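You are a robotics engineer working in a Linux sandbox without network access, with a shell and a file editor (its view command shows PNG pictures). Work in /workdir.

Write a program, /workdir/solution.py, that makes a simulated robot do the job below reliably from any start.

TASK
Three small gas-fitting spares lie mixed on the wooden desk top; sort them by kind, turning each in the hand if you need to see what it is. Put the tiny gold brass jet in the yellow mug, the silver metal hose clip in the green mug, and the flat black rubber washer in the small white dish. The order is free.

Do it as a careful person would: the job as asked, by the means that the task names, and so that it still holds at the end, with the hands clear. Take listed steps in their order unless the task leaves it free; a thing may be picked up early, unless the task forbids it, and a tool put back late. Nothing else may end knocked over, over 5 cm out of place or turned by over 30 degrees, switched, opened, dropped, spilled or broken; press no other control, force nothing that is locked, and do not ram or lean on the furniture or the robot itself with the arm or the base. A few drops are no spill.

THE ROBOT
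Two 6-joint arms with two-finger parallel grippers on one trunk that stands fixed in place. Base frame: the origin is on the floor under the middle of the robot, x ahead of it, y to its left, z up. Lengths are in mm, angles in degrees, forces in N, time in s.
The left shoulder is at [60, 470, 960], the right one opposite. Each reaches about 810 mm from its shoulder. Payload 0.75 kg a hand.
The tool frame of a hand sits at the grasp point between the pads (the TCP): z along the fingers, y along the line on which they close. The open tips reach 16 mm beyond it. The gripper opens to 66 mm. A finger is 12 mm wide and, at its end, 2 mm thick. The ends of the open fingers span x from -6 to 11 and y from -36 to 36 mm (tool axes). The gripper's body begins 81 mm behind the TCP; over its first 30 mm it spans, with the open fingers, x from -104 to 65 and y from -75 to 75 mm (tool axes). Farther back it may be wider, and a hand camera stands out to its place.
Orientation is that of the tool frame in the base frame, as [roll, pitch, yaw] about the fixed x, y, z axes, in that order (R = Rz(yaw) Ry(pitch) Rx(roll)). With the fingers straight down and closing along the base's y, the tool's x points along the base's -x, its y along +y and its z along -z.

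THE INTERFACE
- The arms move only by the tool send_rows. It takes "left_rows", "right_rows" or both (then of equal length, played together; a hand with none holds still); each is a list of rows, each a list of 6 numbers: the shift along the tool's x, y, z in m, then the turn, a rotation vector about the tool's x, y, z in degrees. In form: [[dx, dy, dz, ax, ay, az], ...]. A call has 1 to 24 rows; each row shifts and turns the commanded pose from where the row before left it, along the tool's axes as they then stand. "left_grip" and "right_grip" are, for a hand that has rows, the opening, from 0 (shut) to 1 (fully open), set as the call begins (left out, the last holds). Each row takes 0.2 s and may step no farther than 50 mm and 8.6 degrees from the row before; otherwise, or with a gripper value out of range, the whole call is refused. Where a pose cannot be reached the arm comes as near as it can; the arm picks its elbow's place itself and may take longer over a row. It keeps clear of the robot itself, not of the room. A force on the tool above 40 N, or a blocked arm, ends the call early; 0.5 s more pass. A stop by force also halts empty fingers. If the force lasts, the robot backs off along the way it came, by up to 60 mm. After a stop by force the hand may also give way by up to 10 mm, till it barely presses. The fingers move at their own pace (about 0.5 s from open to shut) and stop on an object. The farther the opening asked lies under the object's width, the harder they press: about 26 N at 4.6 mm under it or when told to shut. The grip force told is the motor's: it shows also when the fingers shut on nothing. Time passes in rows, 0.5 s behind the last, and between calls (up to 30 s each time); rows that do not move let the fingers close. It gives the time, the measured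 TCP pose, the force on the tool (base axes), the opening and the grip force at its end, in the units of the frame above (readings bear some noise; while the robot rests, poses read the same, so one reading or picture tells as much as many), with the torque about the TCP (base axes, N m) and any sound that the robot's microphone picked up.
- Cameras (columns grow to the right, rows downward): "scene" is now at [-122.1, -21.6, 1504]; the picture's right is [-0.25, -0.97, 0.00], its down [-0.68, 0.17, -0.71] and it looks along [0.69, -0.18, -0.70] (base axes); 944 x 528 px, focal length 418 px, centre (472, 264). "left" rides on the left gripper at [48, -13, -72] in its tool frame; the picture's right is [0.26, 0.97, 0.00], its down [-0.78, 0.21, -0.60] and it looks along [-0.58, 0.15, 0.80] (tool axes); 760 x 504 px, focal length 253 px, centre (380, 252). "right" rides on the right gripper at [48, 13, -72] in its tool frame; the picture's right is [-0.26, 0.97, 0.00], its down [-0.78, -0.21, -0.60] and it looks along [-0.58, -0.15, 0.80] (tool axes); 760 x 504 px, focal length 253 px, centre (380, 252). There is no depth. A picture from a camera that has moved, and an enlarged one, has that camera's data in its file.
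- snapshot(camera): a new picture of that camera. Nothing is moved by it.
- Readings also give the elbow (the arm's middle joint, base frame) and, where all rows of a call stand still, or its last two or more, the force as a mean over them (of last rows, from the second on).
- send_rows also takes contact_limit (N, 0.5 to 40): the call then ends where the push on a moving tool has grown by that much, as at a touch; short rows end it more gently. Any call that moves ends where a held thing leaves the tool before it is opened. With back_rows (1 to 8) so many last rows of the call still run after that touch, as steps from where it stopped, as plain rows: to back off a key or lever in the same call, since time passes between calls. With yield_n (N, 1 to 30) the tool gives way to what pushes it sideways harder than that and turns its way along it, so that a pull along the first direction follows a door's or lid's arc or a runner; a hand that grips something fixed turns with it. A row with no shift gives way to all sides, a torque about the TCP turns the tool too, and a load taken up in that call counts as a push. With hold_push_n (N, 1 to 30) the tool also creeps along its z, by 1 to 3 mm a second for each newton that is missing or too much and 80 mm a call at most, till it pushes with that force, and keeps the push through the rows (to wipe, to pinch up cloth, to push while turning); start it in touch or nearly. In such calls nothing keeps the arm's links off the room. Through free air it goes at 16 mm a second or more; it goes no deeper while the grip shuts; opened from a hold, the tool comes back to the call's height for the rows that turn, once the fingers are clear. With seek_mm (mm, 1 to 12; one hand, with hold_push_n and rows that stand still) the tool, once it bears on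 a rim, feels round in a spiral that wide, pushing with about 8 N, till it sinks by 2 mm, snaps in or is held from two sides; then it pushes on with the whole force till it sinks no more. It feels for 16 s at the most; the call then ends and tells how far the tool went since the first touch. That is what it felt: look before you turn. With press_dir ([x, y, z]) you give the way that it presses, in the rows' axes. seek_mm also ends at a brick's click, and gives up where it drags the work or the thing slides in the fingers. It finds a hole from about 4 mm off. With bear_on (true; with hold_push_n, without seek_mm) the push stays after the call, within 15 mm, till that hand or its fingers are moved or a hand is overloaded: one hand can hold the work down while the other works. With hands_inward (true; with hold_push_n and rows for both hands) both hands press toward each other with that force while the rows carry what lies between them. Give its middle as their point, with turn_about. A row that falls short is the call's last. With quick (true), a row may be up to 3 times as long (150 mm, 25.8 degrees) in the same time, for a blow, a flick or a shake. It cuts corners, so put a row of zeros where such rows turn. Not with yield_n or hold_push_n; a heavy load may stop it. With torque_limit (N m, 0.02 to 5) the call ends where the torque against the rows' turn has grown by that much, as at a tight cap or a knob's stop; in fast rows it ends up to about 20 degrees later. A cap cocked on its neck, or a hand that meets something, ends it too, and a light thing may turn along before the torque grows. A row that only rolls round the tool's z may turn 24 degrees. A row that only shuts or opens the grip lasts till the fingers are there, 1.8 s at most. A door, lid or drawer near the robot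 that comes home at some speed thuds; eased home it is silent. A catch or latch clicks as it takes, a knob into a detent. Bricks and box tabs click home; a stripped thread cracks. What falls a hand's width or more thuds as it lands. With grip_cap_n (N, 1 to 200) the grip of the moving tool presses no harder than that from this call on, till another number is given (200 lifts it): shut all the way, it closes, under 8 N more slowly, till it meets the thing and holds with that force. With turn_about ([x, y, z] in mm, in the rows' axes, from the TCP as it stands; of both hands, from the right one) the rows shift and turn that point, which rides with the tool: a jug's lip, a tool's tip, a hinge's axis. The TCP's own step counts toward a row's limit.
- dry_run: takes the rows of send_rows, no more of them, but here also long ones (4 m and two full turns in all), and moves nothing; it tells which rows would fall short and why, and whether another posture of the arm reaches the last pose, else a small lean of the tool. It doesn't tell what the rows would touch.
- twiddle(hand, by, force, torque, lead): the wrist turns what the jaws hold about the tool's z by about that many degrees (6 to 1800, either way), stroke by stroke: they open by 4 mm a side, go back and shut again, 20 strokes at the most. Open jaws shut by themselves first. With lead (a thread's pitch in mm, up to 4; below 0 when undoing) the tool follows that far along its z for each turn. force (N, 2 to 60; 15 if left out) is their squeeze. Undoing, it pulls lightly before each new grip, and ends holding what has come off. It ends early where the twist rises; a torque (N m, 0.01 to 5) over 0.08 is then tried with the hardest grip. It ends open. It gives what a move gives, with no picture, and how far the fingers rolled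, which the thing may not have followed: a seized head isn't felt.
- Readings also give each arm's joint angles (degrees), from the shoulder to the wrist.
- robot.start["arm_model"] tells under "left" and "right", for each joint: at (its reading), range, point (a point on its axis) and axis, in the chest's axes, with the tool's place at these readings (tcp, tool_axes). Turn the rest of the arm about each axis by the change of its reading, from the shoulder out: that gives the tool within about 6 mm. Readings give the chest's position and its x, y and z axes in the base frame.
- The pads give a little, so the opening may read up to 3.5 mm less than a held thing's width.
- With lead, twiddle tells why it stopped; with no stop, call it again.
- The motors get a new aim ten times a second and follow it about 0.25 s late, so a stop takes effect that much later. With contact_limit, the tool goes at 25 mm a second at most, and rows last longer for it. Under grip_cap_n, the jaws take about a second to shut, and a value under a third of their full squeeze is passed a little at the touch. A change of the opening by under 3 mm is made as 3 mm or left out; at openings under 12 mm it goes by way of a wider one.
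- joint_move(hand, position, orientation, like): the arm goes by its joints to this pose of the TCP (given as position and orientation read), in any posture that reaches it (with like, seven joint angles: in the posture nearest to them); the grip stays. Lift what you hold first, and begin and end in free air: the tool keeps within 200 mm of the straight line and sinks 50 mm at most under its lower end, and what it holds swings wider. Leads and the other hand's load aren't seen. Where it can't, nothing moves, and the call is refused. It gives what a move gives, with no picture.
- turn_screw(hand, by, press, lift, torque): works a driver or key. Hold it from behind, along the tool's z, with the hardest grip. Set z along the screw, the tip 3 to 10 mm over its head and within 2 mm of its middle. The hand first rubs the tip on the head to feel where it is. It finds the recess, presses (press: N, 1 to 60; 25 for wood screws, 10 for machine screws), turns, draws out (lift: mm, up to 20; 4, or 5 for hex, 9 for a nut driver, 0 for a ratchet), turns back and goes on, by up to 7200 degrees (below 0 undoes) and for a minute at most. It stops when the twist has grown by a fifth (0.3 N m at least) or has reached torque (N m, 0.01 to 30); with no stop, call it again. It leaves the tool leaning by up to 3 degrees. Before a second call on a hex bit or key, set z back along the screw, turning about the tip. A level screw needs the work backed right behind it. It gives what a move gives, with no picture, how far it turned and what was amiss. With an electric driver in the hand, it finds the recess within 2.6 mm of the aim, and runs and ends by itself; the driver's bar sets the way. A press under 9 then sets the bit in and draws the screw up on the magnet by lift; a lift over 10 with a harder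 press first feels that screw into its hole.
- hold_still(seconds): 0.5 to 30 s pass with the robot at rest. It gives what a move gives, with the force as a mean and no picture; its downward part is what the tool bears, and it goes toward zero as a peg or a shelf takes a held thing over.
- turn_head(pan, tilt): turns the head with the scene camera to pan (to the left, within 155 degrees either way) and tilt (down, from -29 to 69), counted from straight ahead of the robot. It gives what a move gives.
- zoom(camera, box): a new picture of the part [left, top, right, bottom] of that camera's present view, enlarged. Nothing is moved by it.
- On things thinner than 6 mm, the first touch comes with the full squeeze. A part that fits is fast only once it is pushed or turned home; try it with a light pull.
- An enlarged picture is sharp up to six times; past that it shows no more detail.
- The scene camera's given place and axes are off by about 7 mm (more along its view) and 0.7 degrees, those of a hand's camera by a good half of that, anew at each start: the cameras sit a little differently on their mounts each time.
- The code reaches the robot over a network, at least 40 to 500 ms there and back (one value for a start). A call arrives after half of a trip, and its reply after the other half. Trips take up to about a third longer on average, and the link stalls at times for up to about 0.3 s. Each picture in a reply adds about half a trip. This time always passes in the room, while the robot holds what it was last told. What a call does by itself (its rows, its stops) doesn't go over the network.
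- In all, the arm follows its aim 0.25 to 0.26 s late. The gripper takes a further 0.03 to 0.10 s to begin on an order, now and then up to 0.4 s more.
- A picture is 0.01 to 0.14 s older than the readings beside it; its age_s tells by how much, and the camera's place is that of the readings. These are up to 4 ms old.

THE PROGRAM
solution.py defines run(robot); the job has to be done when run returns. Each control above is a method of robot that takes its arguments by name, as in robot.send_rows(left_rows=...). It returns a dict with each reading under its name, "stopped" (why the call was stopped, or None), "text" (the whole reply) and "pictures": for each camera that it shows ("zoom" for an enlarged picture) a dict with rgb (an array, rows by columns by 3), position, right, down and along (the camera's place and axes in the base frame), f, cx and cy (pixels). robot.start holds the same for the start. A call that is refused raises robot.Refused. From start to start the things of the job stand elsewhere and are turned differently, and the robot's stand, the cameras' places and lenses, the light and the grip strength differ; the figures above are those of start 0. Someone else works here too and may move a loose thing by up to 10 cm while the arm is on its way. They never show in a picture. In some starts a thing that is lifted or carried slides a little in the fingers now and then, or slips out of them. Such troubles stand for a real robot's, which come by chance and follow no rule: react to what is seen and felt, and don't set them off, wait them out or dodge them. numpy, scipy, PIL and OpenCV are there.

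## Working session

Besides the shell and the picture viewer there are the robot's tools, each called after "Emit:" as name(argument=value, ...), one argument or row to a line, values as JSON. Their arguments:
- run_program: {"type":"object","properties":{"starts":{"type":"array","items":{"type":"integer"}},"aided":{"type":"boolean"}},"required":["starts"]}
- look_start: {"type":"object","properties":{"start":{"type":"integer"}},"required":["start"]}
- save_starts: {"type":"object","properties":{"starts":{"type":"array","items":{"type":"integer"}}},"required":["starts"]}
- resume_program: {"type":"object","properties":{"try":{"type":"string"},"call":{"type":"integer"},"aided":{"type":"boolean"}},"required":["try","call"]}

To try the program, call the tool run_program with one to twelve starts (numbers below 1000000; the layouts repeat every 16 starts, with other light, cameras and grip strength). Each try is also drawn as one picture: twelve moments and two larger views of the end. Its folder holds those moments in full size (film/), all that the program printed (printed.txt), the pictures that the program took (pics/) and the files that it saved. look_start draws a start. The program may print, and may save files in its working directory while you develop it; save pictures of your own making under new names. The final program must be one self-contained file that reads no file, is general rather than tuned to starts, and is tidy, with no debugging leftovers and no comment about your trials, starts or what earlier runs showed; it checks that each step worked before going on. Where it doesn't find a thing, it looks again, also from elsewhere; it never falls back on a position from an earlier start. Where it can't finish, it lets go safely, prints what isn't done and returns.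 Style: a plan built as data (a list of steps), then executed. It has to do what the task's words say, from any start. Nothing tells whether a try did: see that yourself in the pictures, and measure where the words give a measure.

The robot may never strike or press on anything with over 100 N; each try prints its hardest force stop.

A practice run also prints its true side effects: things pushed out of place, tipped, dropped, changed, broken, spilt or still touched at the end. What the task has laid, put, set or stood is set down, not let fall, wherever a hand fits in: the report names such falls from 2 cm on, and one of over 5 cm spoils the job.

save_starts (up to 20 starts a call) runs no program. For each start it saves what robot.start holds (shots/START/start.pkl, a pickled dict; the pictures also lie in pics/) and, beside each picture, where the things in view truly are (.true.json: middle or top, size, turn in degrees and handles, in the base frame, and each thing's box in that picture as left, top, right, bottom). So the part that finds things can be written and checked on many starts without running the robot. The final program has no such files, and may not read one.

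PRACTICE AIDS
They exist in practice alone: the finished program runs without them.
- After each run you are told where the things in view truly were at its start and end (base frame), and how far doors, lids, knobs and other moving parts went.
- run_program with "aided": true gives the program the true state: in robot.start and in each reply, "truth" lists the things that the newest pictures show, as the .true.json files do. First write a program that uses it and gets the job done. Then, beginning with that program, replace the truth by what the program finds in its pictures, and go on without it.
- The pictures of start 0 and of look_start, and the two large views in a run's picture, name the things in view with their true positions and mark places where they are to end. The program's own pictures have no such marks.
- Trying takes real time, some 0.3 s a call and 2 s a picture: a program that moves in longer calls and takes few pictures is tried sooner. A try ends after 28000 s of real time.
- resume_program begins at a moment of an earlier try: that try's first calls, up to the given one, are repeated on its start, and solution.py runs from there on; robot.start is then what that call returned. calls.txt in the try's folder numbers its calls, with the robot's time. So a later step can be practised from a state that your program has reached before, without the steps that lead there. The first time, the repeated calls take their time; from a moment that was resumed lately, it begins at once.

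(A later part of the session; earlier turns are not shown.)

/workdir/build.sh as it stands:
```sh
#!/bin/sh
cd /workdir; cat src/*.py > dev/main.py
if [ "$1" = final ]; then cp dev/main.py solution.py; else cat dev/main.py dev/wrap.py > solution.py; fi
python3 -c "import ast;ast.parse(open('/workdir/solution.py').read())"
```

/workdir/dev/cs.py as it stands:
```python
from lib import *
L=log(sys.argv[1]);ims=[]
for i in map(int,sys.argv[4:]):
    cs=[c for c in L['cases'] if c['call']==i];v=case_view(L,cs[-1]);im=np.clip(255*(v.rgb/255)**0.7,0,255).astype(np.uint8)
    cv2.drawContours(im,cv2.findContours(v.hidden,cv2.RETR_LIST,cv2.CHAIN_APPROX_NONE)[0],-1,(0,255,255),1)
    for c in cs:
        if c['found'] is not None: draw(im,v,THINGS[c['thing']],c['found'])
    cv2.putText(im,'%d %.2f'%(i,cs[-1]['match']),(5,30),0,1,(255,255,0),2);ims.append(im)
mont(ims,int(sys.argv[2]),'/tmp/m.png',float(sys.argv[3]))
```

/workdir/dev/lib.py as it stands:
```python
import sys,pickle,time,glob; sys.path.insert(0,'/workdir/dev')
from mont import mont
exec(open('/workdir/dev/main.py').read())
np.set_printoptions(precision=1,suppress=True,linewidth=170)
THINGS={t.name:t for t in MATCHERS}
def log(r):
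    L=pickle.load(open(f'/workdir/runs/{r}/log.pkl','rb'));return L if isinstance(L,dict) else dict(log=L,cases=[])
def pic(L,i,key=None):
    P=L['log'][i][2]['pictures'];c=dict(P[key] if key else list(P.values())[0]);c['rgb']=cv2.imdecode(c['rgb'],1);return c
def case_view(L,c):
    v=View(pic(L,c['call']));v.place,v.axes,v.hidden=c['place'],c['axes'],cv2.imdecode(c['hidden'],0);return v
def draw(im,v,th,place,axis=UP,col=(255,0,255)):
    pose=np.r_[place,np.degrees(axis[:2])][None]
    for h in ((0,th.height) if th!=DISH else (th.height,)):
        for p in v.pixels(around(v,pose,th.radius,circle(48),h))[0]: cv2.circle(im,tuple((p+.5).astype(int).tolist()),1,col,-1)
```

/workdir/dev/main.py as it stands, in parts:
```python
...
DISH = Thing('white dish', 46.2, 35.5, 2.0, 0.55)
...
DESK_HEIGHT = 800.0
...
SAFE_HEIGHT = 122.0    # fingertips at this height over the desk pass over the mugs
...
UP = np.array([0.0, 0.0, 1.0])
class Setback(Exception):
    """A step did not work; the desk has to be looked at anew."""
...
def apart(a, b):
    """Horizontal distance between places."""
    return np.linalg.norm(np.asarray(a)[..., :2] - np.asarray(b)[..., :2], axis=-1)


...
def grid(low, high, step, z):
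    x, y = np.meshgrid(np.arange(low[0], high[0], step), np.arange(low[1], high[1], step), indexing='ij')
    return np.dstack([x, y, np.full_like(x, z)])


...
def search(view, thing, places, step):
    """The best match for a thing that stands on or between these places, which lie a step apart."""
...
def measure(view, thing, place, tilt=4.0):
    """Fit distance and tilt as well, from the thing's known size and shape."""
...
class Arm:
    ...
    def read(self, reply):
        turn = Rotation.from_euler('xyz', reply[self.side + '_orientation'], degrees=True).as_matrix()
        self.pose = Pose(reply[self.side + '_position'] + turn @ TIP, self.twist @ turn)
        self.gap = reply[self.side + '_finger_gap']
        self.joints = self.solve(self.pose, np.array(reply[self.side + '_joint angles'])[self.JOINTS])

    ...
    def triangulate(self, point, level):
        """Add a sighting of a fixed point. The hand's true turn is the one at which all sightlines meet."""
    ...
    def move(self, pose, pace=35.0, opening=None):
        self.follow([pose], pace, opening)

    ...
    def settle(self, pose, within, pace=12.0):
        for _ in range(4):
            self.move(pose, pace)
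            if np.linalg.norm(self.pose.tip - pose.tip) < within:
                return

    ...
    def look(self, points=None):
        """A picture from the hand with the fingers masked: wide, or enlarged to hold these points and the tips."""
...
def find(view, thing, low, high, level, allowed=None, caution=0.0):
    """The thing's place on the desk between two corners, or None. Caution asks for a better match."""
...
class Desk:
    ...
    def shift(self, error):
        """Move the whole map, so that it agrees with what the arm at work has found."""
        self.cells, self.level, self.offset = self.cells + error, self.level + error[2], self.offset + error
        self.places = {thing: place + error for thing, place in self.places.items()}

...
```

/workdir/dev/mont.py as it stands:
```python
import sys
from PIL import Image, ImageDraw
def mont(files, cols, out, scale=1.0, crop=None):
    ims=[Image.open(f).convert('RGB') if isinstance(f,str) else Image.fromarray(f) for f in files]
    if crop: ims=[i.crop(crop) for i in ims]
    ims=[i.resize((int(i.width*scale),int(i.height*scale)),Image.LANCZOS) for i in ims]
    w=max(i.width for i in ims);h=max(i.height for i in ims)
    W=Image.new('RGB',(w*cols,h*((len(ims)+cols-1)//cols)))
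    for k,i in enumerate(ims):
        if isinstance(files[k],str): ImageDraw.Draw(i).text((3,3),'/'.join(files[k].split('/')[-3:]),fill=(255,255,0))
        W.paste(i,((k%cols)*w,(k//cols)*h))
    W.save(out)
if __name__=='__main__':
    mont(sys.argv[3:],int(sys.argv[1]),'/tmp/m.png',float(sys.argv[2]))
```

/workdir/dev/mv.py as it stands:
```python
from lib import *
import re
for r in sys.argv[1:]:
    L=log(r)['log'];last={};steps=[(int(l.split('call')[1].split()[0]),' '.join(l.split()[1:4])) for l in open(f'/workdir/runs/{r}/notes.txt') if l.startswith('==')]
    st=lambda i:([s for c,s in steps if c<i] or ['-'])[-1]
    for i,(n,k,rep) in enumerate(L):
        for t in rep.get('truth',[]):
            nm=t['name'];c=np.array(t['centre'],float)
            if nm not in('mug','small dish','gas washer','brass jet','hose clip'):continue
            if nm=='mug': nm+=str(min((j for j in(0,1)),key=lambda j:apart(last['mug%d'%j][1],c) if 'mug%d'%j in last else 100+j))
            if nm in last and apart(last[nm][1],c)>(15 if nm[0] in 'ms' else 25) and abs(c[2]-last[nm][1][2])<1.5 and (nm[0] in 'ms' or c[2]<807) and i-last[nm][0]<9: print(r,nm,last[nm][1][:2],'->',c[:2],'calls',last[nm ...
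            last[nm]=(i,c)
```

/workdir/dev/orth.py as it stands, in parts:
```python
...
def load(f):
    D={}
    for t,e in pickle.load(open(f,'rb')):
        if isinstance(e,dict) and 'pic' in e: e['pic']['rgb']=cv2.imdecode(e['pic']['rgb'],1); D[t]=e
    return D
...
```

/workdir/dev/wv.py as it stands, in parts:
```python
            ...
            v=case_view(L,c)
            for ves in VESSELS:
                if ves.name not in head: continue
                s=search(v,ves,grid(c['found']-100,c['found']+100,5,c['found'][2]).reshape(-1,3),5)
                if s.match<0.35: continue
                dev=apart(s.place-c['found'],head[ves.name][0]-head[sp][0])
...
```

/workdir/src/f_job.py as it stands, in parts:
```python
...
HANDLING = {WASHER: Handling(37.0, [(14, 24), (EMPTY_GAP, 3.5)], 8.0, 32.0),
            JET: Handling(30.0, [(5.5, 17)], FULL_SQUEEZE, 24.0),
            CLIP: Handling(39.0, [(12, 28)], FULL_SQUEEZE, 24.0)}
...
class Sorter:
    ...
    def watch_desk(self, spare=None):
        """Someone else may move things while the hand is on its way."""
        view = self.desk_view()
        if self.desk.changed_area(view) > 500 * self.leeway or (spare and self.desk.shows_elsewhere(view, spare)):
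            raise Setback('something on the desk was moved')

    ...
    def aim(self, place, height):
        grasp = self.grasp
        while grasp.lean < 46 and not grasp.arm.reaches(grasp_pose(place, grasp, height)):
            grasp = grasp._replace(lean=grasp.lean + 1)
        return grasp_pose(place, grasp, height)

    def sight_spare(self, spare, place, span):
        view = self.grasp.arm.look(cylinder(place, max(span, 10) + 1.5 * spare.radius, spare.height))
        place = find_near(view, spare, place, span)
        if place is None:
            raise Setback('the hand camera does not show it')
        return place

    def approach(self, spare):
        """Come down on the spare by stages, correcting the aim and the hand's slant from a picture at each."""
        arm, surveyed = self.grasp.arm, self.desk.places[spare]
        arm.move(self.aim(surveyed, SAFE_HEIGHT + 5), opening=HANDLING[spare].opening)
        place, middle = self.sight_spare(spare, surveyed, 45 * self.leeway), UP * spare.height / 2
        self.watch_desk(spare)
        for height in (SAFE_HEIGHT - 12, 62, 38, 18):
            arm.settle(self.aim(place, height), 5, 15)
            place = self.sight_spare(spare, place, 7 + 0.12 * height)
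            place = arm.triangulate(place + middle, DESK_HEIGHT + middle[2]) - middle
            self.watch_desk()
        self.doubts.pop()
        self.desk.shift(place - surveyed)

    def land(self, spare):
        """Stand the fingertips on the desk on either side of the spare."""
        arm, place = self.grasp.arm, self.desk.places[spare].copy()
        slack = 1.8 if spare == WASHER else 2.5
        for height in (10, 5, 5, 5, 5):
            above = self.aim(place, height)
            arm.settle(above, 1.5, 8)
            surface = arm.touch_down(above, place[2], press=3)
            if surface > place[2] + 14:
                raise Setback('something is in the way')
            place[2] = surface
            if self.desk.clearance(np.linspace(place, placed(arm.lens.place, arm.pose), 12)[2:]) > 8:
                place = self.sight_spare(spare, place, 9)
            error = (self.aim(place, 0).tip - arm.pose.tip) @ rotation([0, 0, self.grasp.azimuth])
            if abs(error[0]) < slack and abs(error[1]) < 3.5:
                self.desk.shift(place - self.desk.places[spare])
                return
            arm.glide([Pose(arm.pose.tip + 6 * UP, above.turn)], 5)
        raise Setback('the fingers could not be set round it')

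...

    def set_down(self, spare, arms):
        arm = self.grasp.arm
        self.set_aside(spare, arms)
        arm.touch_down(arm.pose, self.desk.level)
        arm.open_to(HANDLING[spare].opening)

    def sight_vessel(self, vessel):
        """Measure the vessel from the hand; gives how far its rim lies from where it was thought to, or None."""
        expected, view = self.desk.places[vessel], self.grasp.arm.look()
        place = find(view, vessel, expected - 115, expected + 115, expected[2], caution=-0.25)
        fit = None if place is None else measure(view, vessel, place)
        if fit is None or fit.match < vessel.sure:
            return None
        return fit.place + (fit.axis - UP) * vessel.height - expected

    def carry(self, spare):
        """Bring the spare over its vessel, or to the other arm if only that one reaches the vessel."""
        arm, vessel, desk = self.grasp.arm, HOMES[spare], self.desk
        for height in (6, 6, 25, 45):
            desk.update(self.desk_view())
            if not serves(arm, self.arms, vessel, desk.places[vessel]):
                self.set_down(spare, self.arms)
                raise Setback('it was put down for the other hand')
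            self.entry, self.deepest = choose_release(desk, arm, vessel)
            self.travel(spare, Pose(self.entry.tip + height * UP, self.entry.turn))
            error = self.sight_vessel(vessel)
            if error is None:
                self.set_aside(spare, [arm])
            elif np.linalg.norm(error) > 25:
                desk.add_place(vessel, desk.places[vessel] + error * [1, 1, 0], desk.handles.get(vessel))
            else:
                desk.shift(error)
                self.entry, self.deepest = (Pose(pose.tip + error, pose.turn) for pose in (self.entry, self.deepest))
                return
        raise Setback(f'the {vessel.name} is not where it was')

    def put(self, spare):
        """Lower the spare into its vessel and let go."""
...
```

```bash
cd /workdir; awk '/== carry rubber washer call 38/,/== free_hands brass/' runs/029_start183/notes.txt | cut -c1-170; cd dev; python3 cs.py 029_start183 2 1 41 43; cp /tmp/m.png /tmp/m3.png
```

```text
== carry rubber washer call 38 t 49.4
  [pic call 39 zoom]
  search yellow mug [588.2 -40.9 801.4] 0.87
  search green mug [ 577.8 -149.7  801.4] 0.84
  search white dish [ 489.5 -309.5  801.4] 0.35
  RELEASE lean 25 entry [ 1.5 -2.6 43.5] deep [ 1.5 -2.6  7.5]
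  PATH 481,72,11 481,72,49 490,71,49 500,69,49 510,67,49 520,65,49 530,63,49 539,62,49 543,62,49 546,63,49 549,63,49 553,64,49 556,65,49 559,65,50
  move#40 l to [559.9  65.7 850.9] d [78.8 -7.2 49.4] off [-0.7  0.9 -2. ] rot [ 0.2 -0.1 -0.2] gap 20.9 F [-25.5  18.2  -0.5] lag [ 0.19 -0.11 -1.56 -0.12  0.49  0.21]
  [pic call 41 snapshot]
  search white dish [555.5  79.2 801.4] 0.50
  measure white dish [555.5  79.3 804.9] [-0.6  0.8] 0.58
== put rubber washer call 41 t 54.7
  move#42 l to [556.7  77.3 848.4] d [-2.5 10.7 -0.5] off [-2.   0.6 -0.5] rot [ 0.3  0.2 -0.1] gap 20.9 F [ 26.3 -18.8  -1.9] lag [-0.25 -2.83 -0.25  0.3  -0.12 -0.24]
  [pic call 43 snapshot]
  search white dish [569.6  78.8 804.9] 0.48
  measure white dish [569.5  73.1 796.5] [4.1 6.3] 0.61
!! SETBACK the white dish was moved
== free_hands brass jet call 43 t 56.7
```

View /tmp/m3.png

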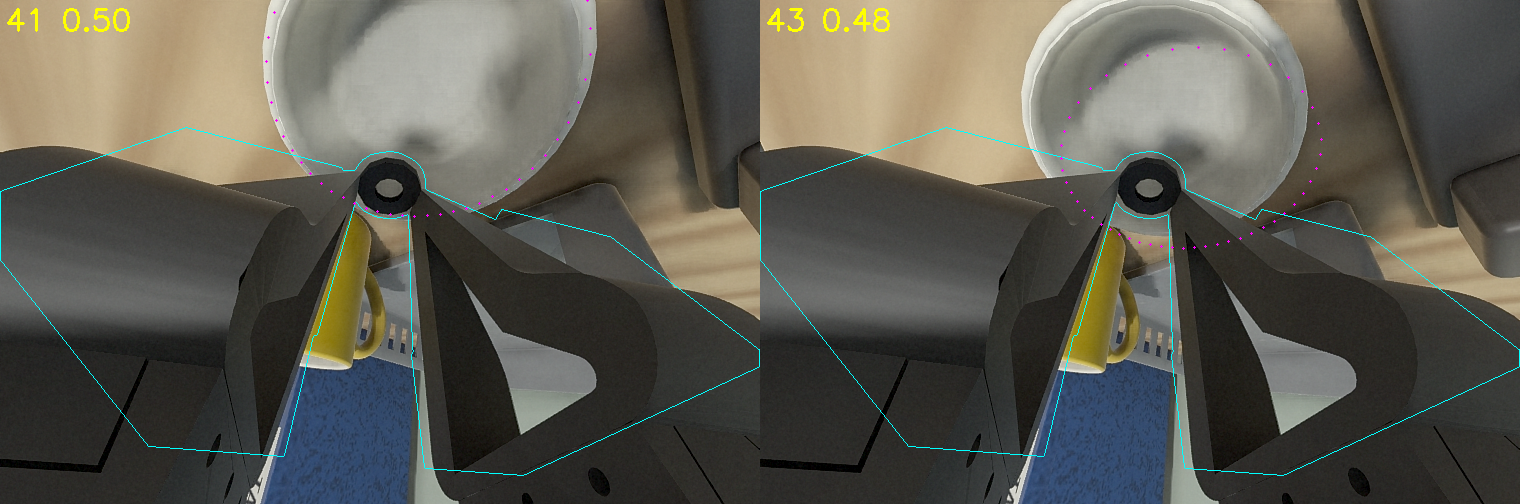

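```bash
cd /workdir/dev; python3 mv.py 022_start150 026_start161 026_start163 026_start169; for r in 022_start150 026_start161 026_start163; do grep -E "^==|!!|CHANGE" ../runs/$r/notes.txt | awk '/^== approach/{p=1} /^== (land|free)/{p=0} p' | tr '\n' ' ' | sed 's/  */ /g; s/CHANGE //g'; echo; done; grep -h "measure white" ../runs/02[1-9]_*/notes.txt | awk '{print $NF}' | sort -n | awk '{a[NR]=$1} END{print NR; for(i=1;i<=25;i++) printf "%s ",a[i]; print a[int(NR/2)]}'
```

```text
026_start163 gas washer [ 428. -121.] -> [ 455. -169.] calls 14 15 approach rubber washer | approach rubber washer
026_start163 gas washer [ 455. -169.] -> [ 473. -202.] calls 15 16 approach rubber washer | free_hands brass jet
== approach rubber washer call 7 t 8.8 18 0 0 0 0 == approach brass jet call 72 t 96.9 0 18 99 0 18 == approach hose clip call 115 t 159.7 !! SETBACK the hand camera does not show it == inspect - - call 117 t 166.5 == approach hose clip call 121 t 172.1 0 0 0 0 0 
== approach rubber washer call 7 t 9.4 54 63 0 0 0 == approach brass jet call 48 t 66.8 72 63 72 54 63 == approach hose clip call 87 t 125.9 0 0 0 45 0 
== approach rubber washer call 7 t 9.8 0 9 !! SETBACK the hand camera does not show it == approach brass jet call 18 t 29.2 0 9 9 0 0 == approach hose clip call 65 t 99.4 0 9 0 9 0 == approach rubber washer call 104 t 157.0 9 0 9 0 0 
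70
0.58 0.61 0.65 0.65 0.72 0.72 0.73 0.74 0.75 0.76 0.76 0.78 0.79 0.79 0.80 0.81 0.83 0.83 0.84 0.84 0.87 0.87 0.88 0.88 0.89 0.92
```

```bash
cd /workdir/dev; python3 - <<'E'
from lib import *
np.set_printoptions(precision=2,suppress=True,linewidth=170)
L=log('029_start183')
for call,exp in ((41,[558.4,68.3,801.4]),(43,[555.2,79.8,804.9])):
    c=[c for c in L['cases'] if c['call']==call][0]; v=case_view(L,c)
    print(call,measure(v,DISH,np.array(exp)),measure(v,DISH,c['found']))
ims=[]
for r,call,sp in (('022_start150',78,'brass jet'),('022_start150',81,'brass jet'),('026_start169',108,None),('029_start183',17,'rubber washer'),('029_start183',20,'rubber washer'),('022_start153',138,None)):
    L=log(r); c=[c for c in L['cases'] if c['call']==call and (sp is None or c['thing']==sp)][0]; v=case_view(L,c)
    s=search(v,DISH,grid(c['found']-100,c['found']+100,5,c['found'][2]).reshape(-1,3),5)
    m=measure(v,DISH,s.place)
    print(r,call,c['thing'],c['found'],s.place-c['found'],'%.2f'%s.match,'measure',m.place-c['found'],'%.2f'%m.match)
    im=np.clip(255*(v.rgb/255)**0.7,0,255).astype(np.uint8); draw(im,v,DISH,s.place); ims.append(im)
mont(ims,3,'/tmp/m.png',0.66)
E
```

```text
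41 Sighting(place=array([556.  ,  79.05, 804.51]), axis=array([-0.05, -0.  ,  1.  ]), match=0.6303686698277792) Sighting(place=array([555.53,  79.34, 804.87]), axis=array([-0.01,  0.01,  1.  ]), match=0.5767225424448649)
43 Sighting(place=array([556.08,  78.49, 805.23]), axis=array([-0.05,  0.03,  1.  ]), match=0.7841342290242513) Sighting(place=array([569.51,  73.1 , 796.53]), axis=array([0.07, 0.11, 0.99]), match=0.6056102972764236)
022_start150 78 brass jet [467.33  18.11 800.  ] [56.96 29.05  0.  ] 0.55 measure [ 92.09  33.53 -19.86] 0.96
022_start150 81 brass jet [475.38  17.01 800.  ] [47.81 28.5   0.  ] 0.67 measure [ 84.68  32.31 -12.86] 0.92
026_start169 108 hose clip [ 493.07 -166.68  800.  ] [  17.14 -102.87    0.  ] 0.57 measure [  24.98 -107.87  -11.58] 0.58
029_start183 17 rubber washer [481.18  71.96 800.  ] [51.5  11.22  0.  ] 0.65 measure [50.25  9.24  0.22] 0.58
029_start183 20 rubber washer [483.62  73.08 800.11] [43.13 15.23  0.  ] 0.31 measure [ 86.39  10.57 -67.79] 0.45
022_start153 138 rubber washer [503.82  10.93 800.  ] [38.69 50.26  0.  ] 0.61 measure [ 56.73  50.93 -11.07] 0.96
```

View /tmp/m.png

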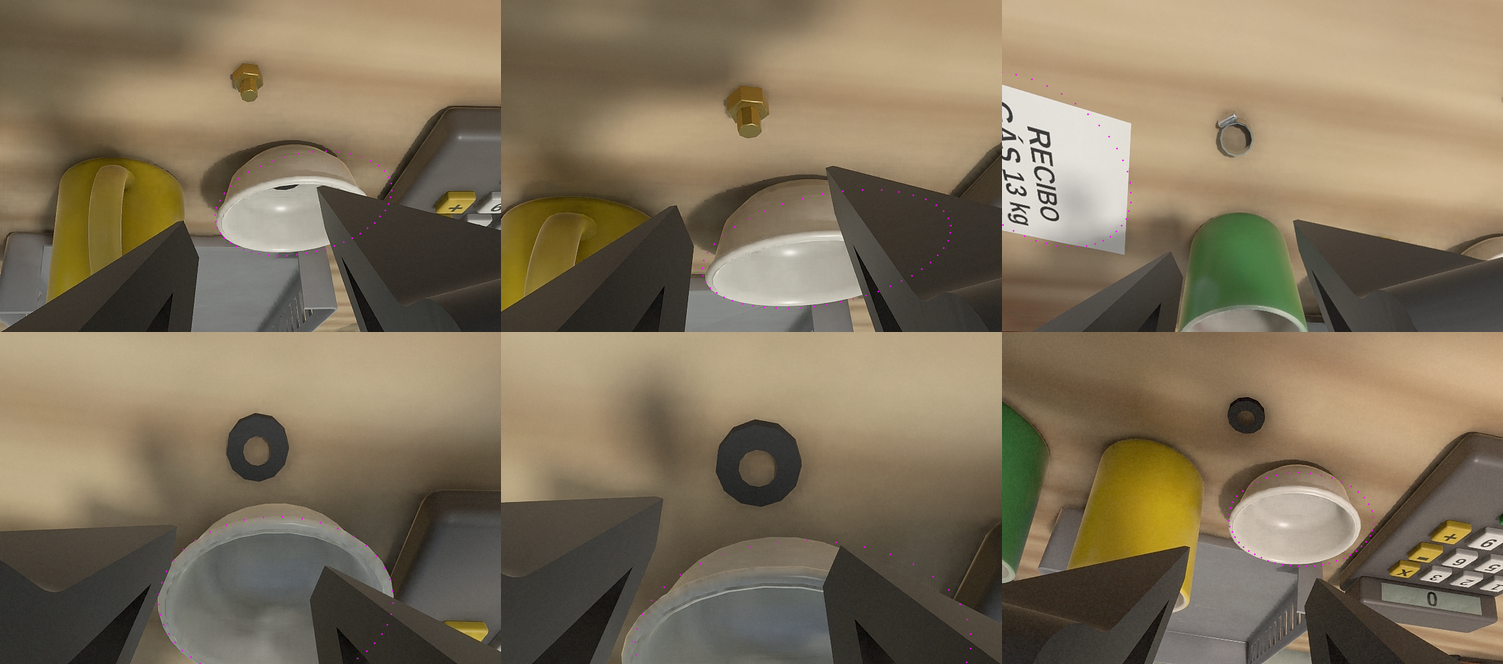

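```bash
cd /workdir/dev; sed -e "s/for ves in VESSELS:/for ves in (DISH,):/" -e "s/c\['found'\]-100,c\['found'\]+100/c['found']-80,c['found']+80/" -e "s/if s.match<0.35: continue/if s.match<0.4: continue\n                s=measure(v,ves,s.place); s=s._replace(place=s.place+(s.axis-UP)*ves.height)/" wv.py > wv2.py; time python3 wv2.py '02[12689]_'; python3 - <<'E'
import pickle,numpy as np
O=pickle.load(open('/tmp/wv.pkl','rb'))
o=[x for x in O if x[4]>0.5 and x[7]<3]
for k in range(5):
    d=[x[5] for x in o if x[2]==k]
    if d: print('  stage',k,len(d),np.round(np.percentile(d,[50,90,100]),1))
print('  worst',[(x[0][4:],x[1],x[2],round(x[4],2),round(x[5]),round(x[6])) for x in sorted(o,key=lambda x:-x[5])[:16]])
print('moved',[(x[0],x[1],x[2],x[3][:5],round(x[4],2),round(x[5]),round(x[6]),round(x[7])) for x in O if x[7]>=3])
E
```

```text
  stage 0 54 [  5.8 339.4 349.9]
  stage 1 50 [  5.1  48.6 337.7]
  stage 2 7 [12.3 27.6 47.6]
  worst [('start151', 64, 0, 0.52, 350, 127), ('start134', 118, 0, 0.57, 348, 109), ('start134', 87, 0, 0.58, 348, 111), ('start168', 96, 0, 0.58, 345, 122), ('start152', 71, 0, 0.54, 341, 120), ('start169', 108, 0, 0.58, 340, 111), ('start137', 73, 1, 0.51, 338, 114), ('start137', 70, 0, 0.54, 337, 113), ('start115', 57, 1, 0.58, 332, 98), ('start191', 48, 0, 0.5, 331, 91), ('start127', 24, 1, 0.56, 328, 88), ('start191', 89, 1, 0.52, 323, 83), ('start127', 66, 1, 0.52, 322, 81), ('start127', 22, 0, 0.53, 322, 80), ('start139', 97, 2, 0.72, 48, 138), ('start150', 78, 1, 0.96, 18, 100)]
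moved [('026_start175', 51, 1, 'white', 0.46, 317, 80, 30), ('029_start183', 17, 2, 'white', 0.58, 29, 52, 30)]
real	1m0.668s
user	0m59.664s
sys	0m1.016s
```

```bash
cd /workdir; python3 - <<'E'
p='src/f_job.py'; s=open(p).read()
old=s[s.index("    def approach(self, spare):"):s.index("    def land(self, spare):")]
new='''    def sight_vessel(self, vessel):
        """Measure the vessel from the hand; gives how far its rim lies from where it was thought to, or None."""
        expected, view = self.desk.places[vessel], self.grasp.arm.look()
        starts = (expected, find(view, vessel, expected - 115, expected + 115, expected[2], caution=-0.25))
        fit = max((measure(view, vessel, place) for place in starts if place is not None), key=lambda fit: fit.match)
        return fit.place + (fit.axis - UP) * vessel.height - expected if fit.match > vessel.sure else None

    def watch_dish(self, place):
        """The hand may hide the dish from the head camera, so its own camera checks that it has not come near."""
        dish = self.desk.places.get(DISH)
        error = self.sight_vessel(DISH) if dish is not None and apart(dish, place) < 170 else None
        if error is not None and np.linalg.norm(error[:2]) > 20 * self.leeway and apart(dish + error, place) < 70:
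            raise Setback('the dish was moved into the way')

    def approach(self, spare):
        """Come down on the spare by stages, correcting the aim and the hand's slant from a picture at each."""
        arm, place, middle = self.grasp.arm, self.desk.places[spare], UP * spare.height / 2
        arm.move(self.aim(place, SAFE_HEIGHT + 5), opening=HANDLING[spare].opening)
        place = self.sight_spare(spare, place, 45 * self.leeway)
        self.watch_desk(spare)
        for height in (SAFE_HEIGHT - 12, 62, 38, 18):
            arm.settle(self.aim(place, height), 5, 15)
            place = self.sight_spare(spare, place, 7 + 0.12 * height)
            place = arm.triangulate(place + middle, DESK_HEIGHT + middle[2]) - middle
            self.desk.shift(place - self.desk.places[spare])
            self.watch_desk()
            if DISH.height < height < 2 * DISH.height:
                self.watch_dish(place)
        self.doubts.pop()

'''
s=s.replace(old,new)
old=s[s.index("    def sight_vessel(self, vessel):", s.index("def set_down")):s.index("    def carry(self, spare):")]
s=s.replace(old,'')
open(p,'w').write(s)
E
grep -c "def sight_vessel" src/f_job.py; ./build.sh; awk 'length>120' dev/main.py | wc -l; sed -n '/def sight_spare/,/def land/p' src/f_job.py
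```

```text
1
0
    def sight_spare(self, spare, place, span):
        view = self.grasp.arm.look(cylinder(place, max(span, 10) + 1.5 * spare.radius, spare.height))
        place = find_near(view, spare, place, span)
        if place is None:
            raise Setback('the hand camera does not show it')
        return place

    def sight_vessel(self, vessel):
        """Measure the vessel from the hand; gives how far its rim lies from where it was thought to, or None."""
        expected, view = self.desk.places[vessel], self.grasp.arm.look()
        starts = (expected, find(view, vessel, expected - 115, expected + 115, expected[2], caution=-0.25))
        fit = max((measure(view, vessel, place) for place in starts if place is not None), key=lambda fit: fit.match)
        return fit.place + (fit.axis - UP) * vessel.height - expected if fit.match > vessel.sure else None

    def watch_dish(self, place):
        """The hand may hide the dish from the head camera, so its own camera checks that it has not come near."""
        dish = self.desk.places.get(DISH)
        error = self.sight_vessel(DISH) if dish is not None and apart(dish, place) < 170 else None
        if error is not None and np.linalg.norm(error[:2]) > 20 * self.leeway and apart(dish + error, place) < 70:
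            raise Setback('the dish was moved into the way')

    def approach(self, spare):
        """Come down on the spare by stages, correcting the aim and the hand's slant from a picture at each."""
        arm, place, middle = self.grasp.arm, self.desk.places[spare], UP * spare.height / 2
        arm.move(self.aim(place, SAFE_HEIGHT + 5), opening=HANDLING[spare].opening)
        place = self.sight_spare(spare, place, 45 * self.leeway)
        self.watch_desk(spare)
        for height in (SAFE_HEIGHT - 12, 62, 38, 18):
            arm.settle(self.aim(place, height), 5, 15)
            place = self.sight_spare(spare, place, 7 + 0.12 * height)
            place = arm.triangulate(place + middle, DESK_HEIGHT + middle[2]) - middle
            self.desk.shift(place - self.desk.places[spare])
            self.watch_desk()
            if DISH.height < height < 2 * DISH.height:
                self.watch_dish(place)
        self.doubts.pop()

    def land(self, spare):
```

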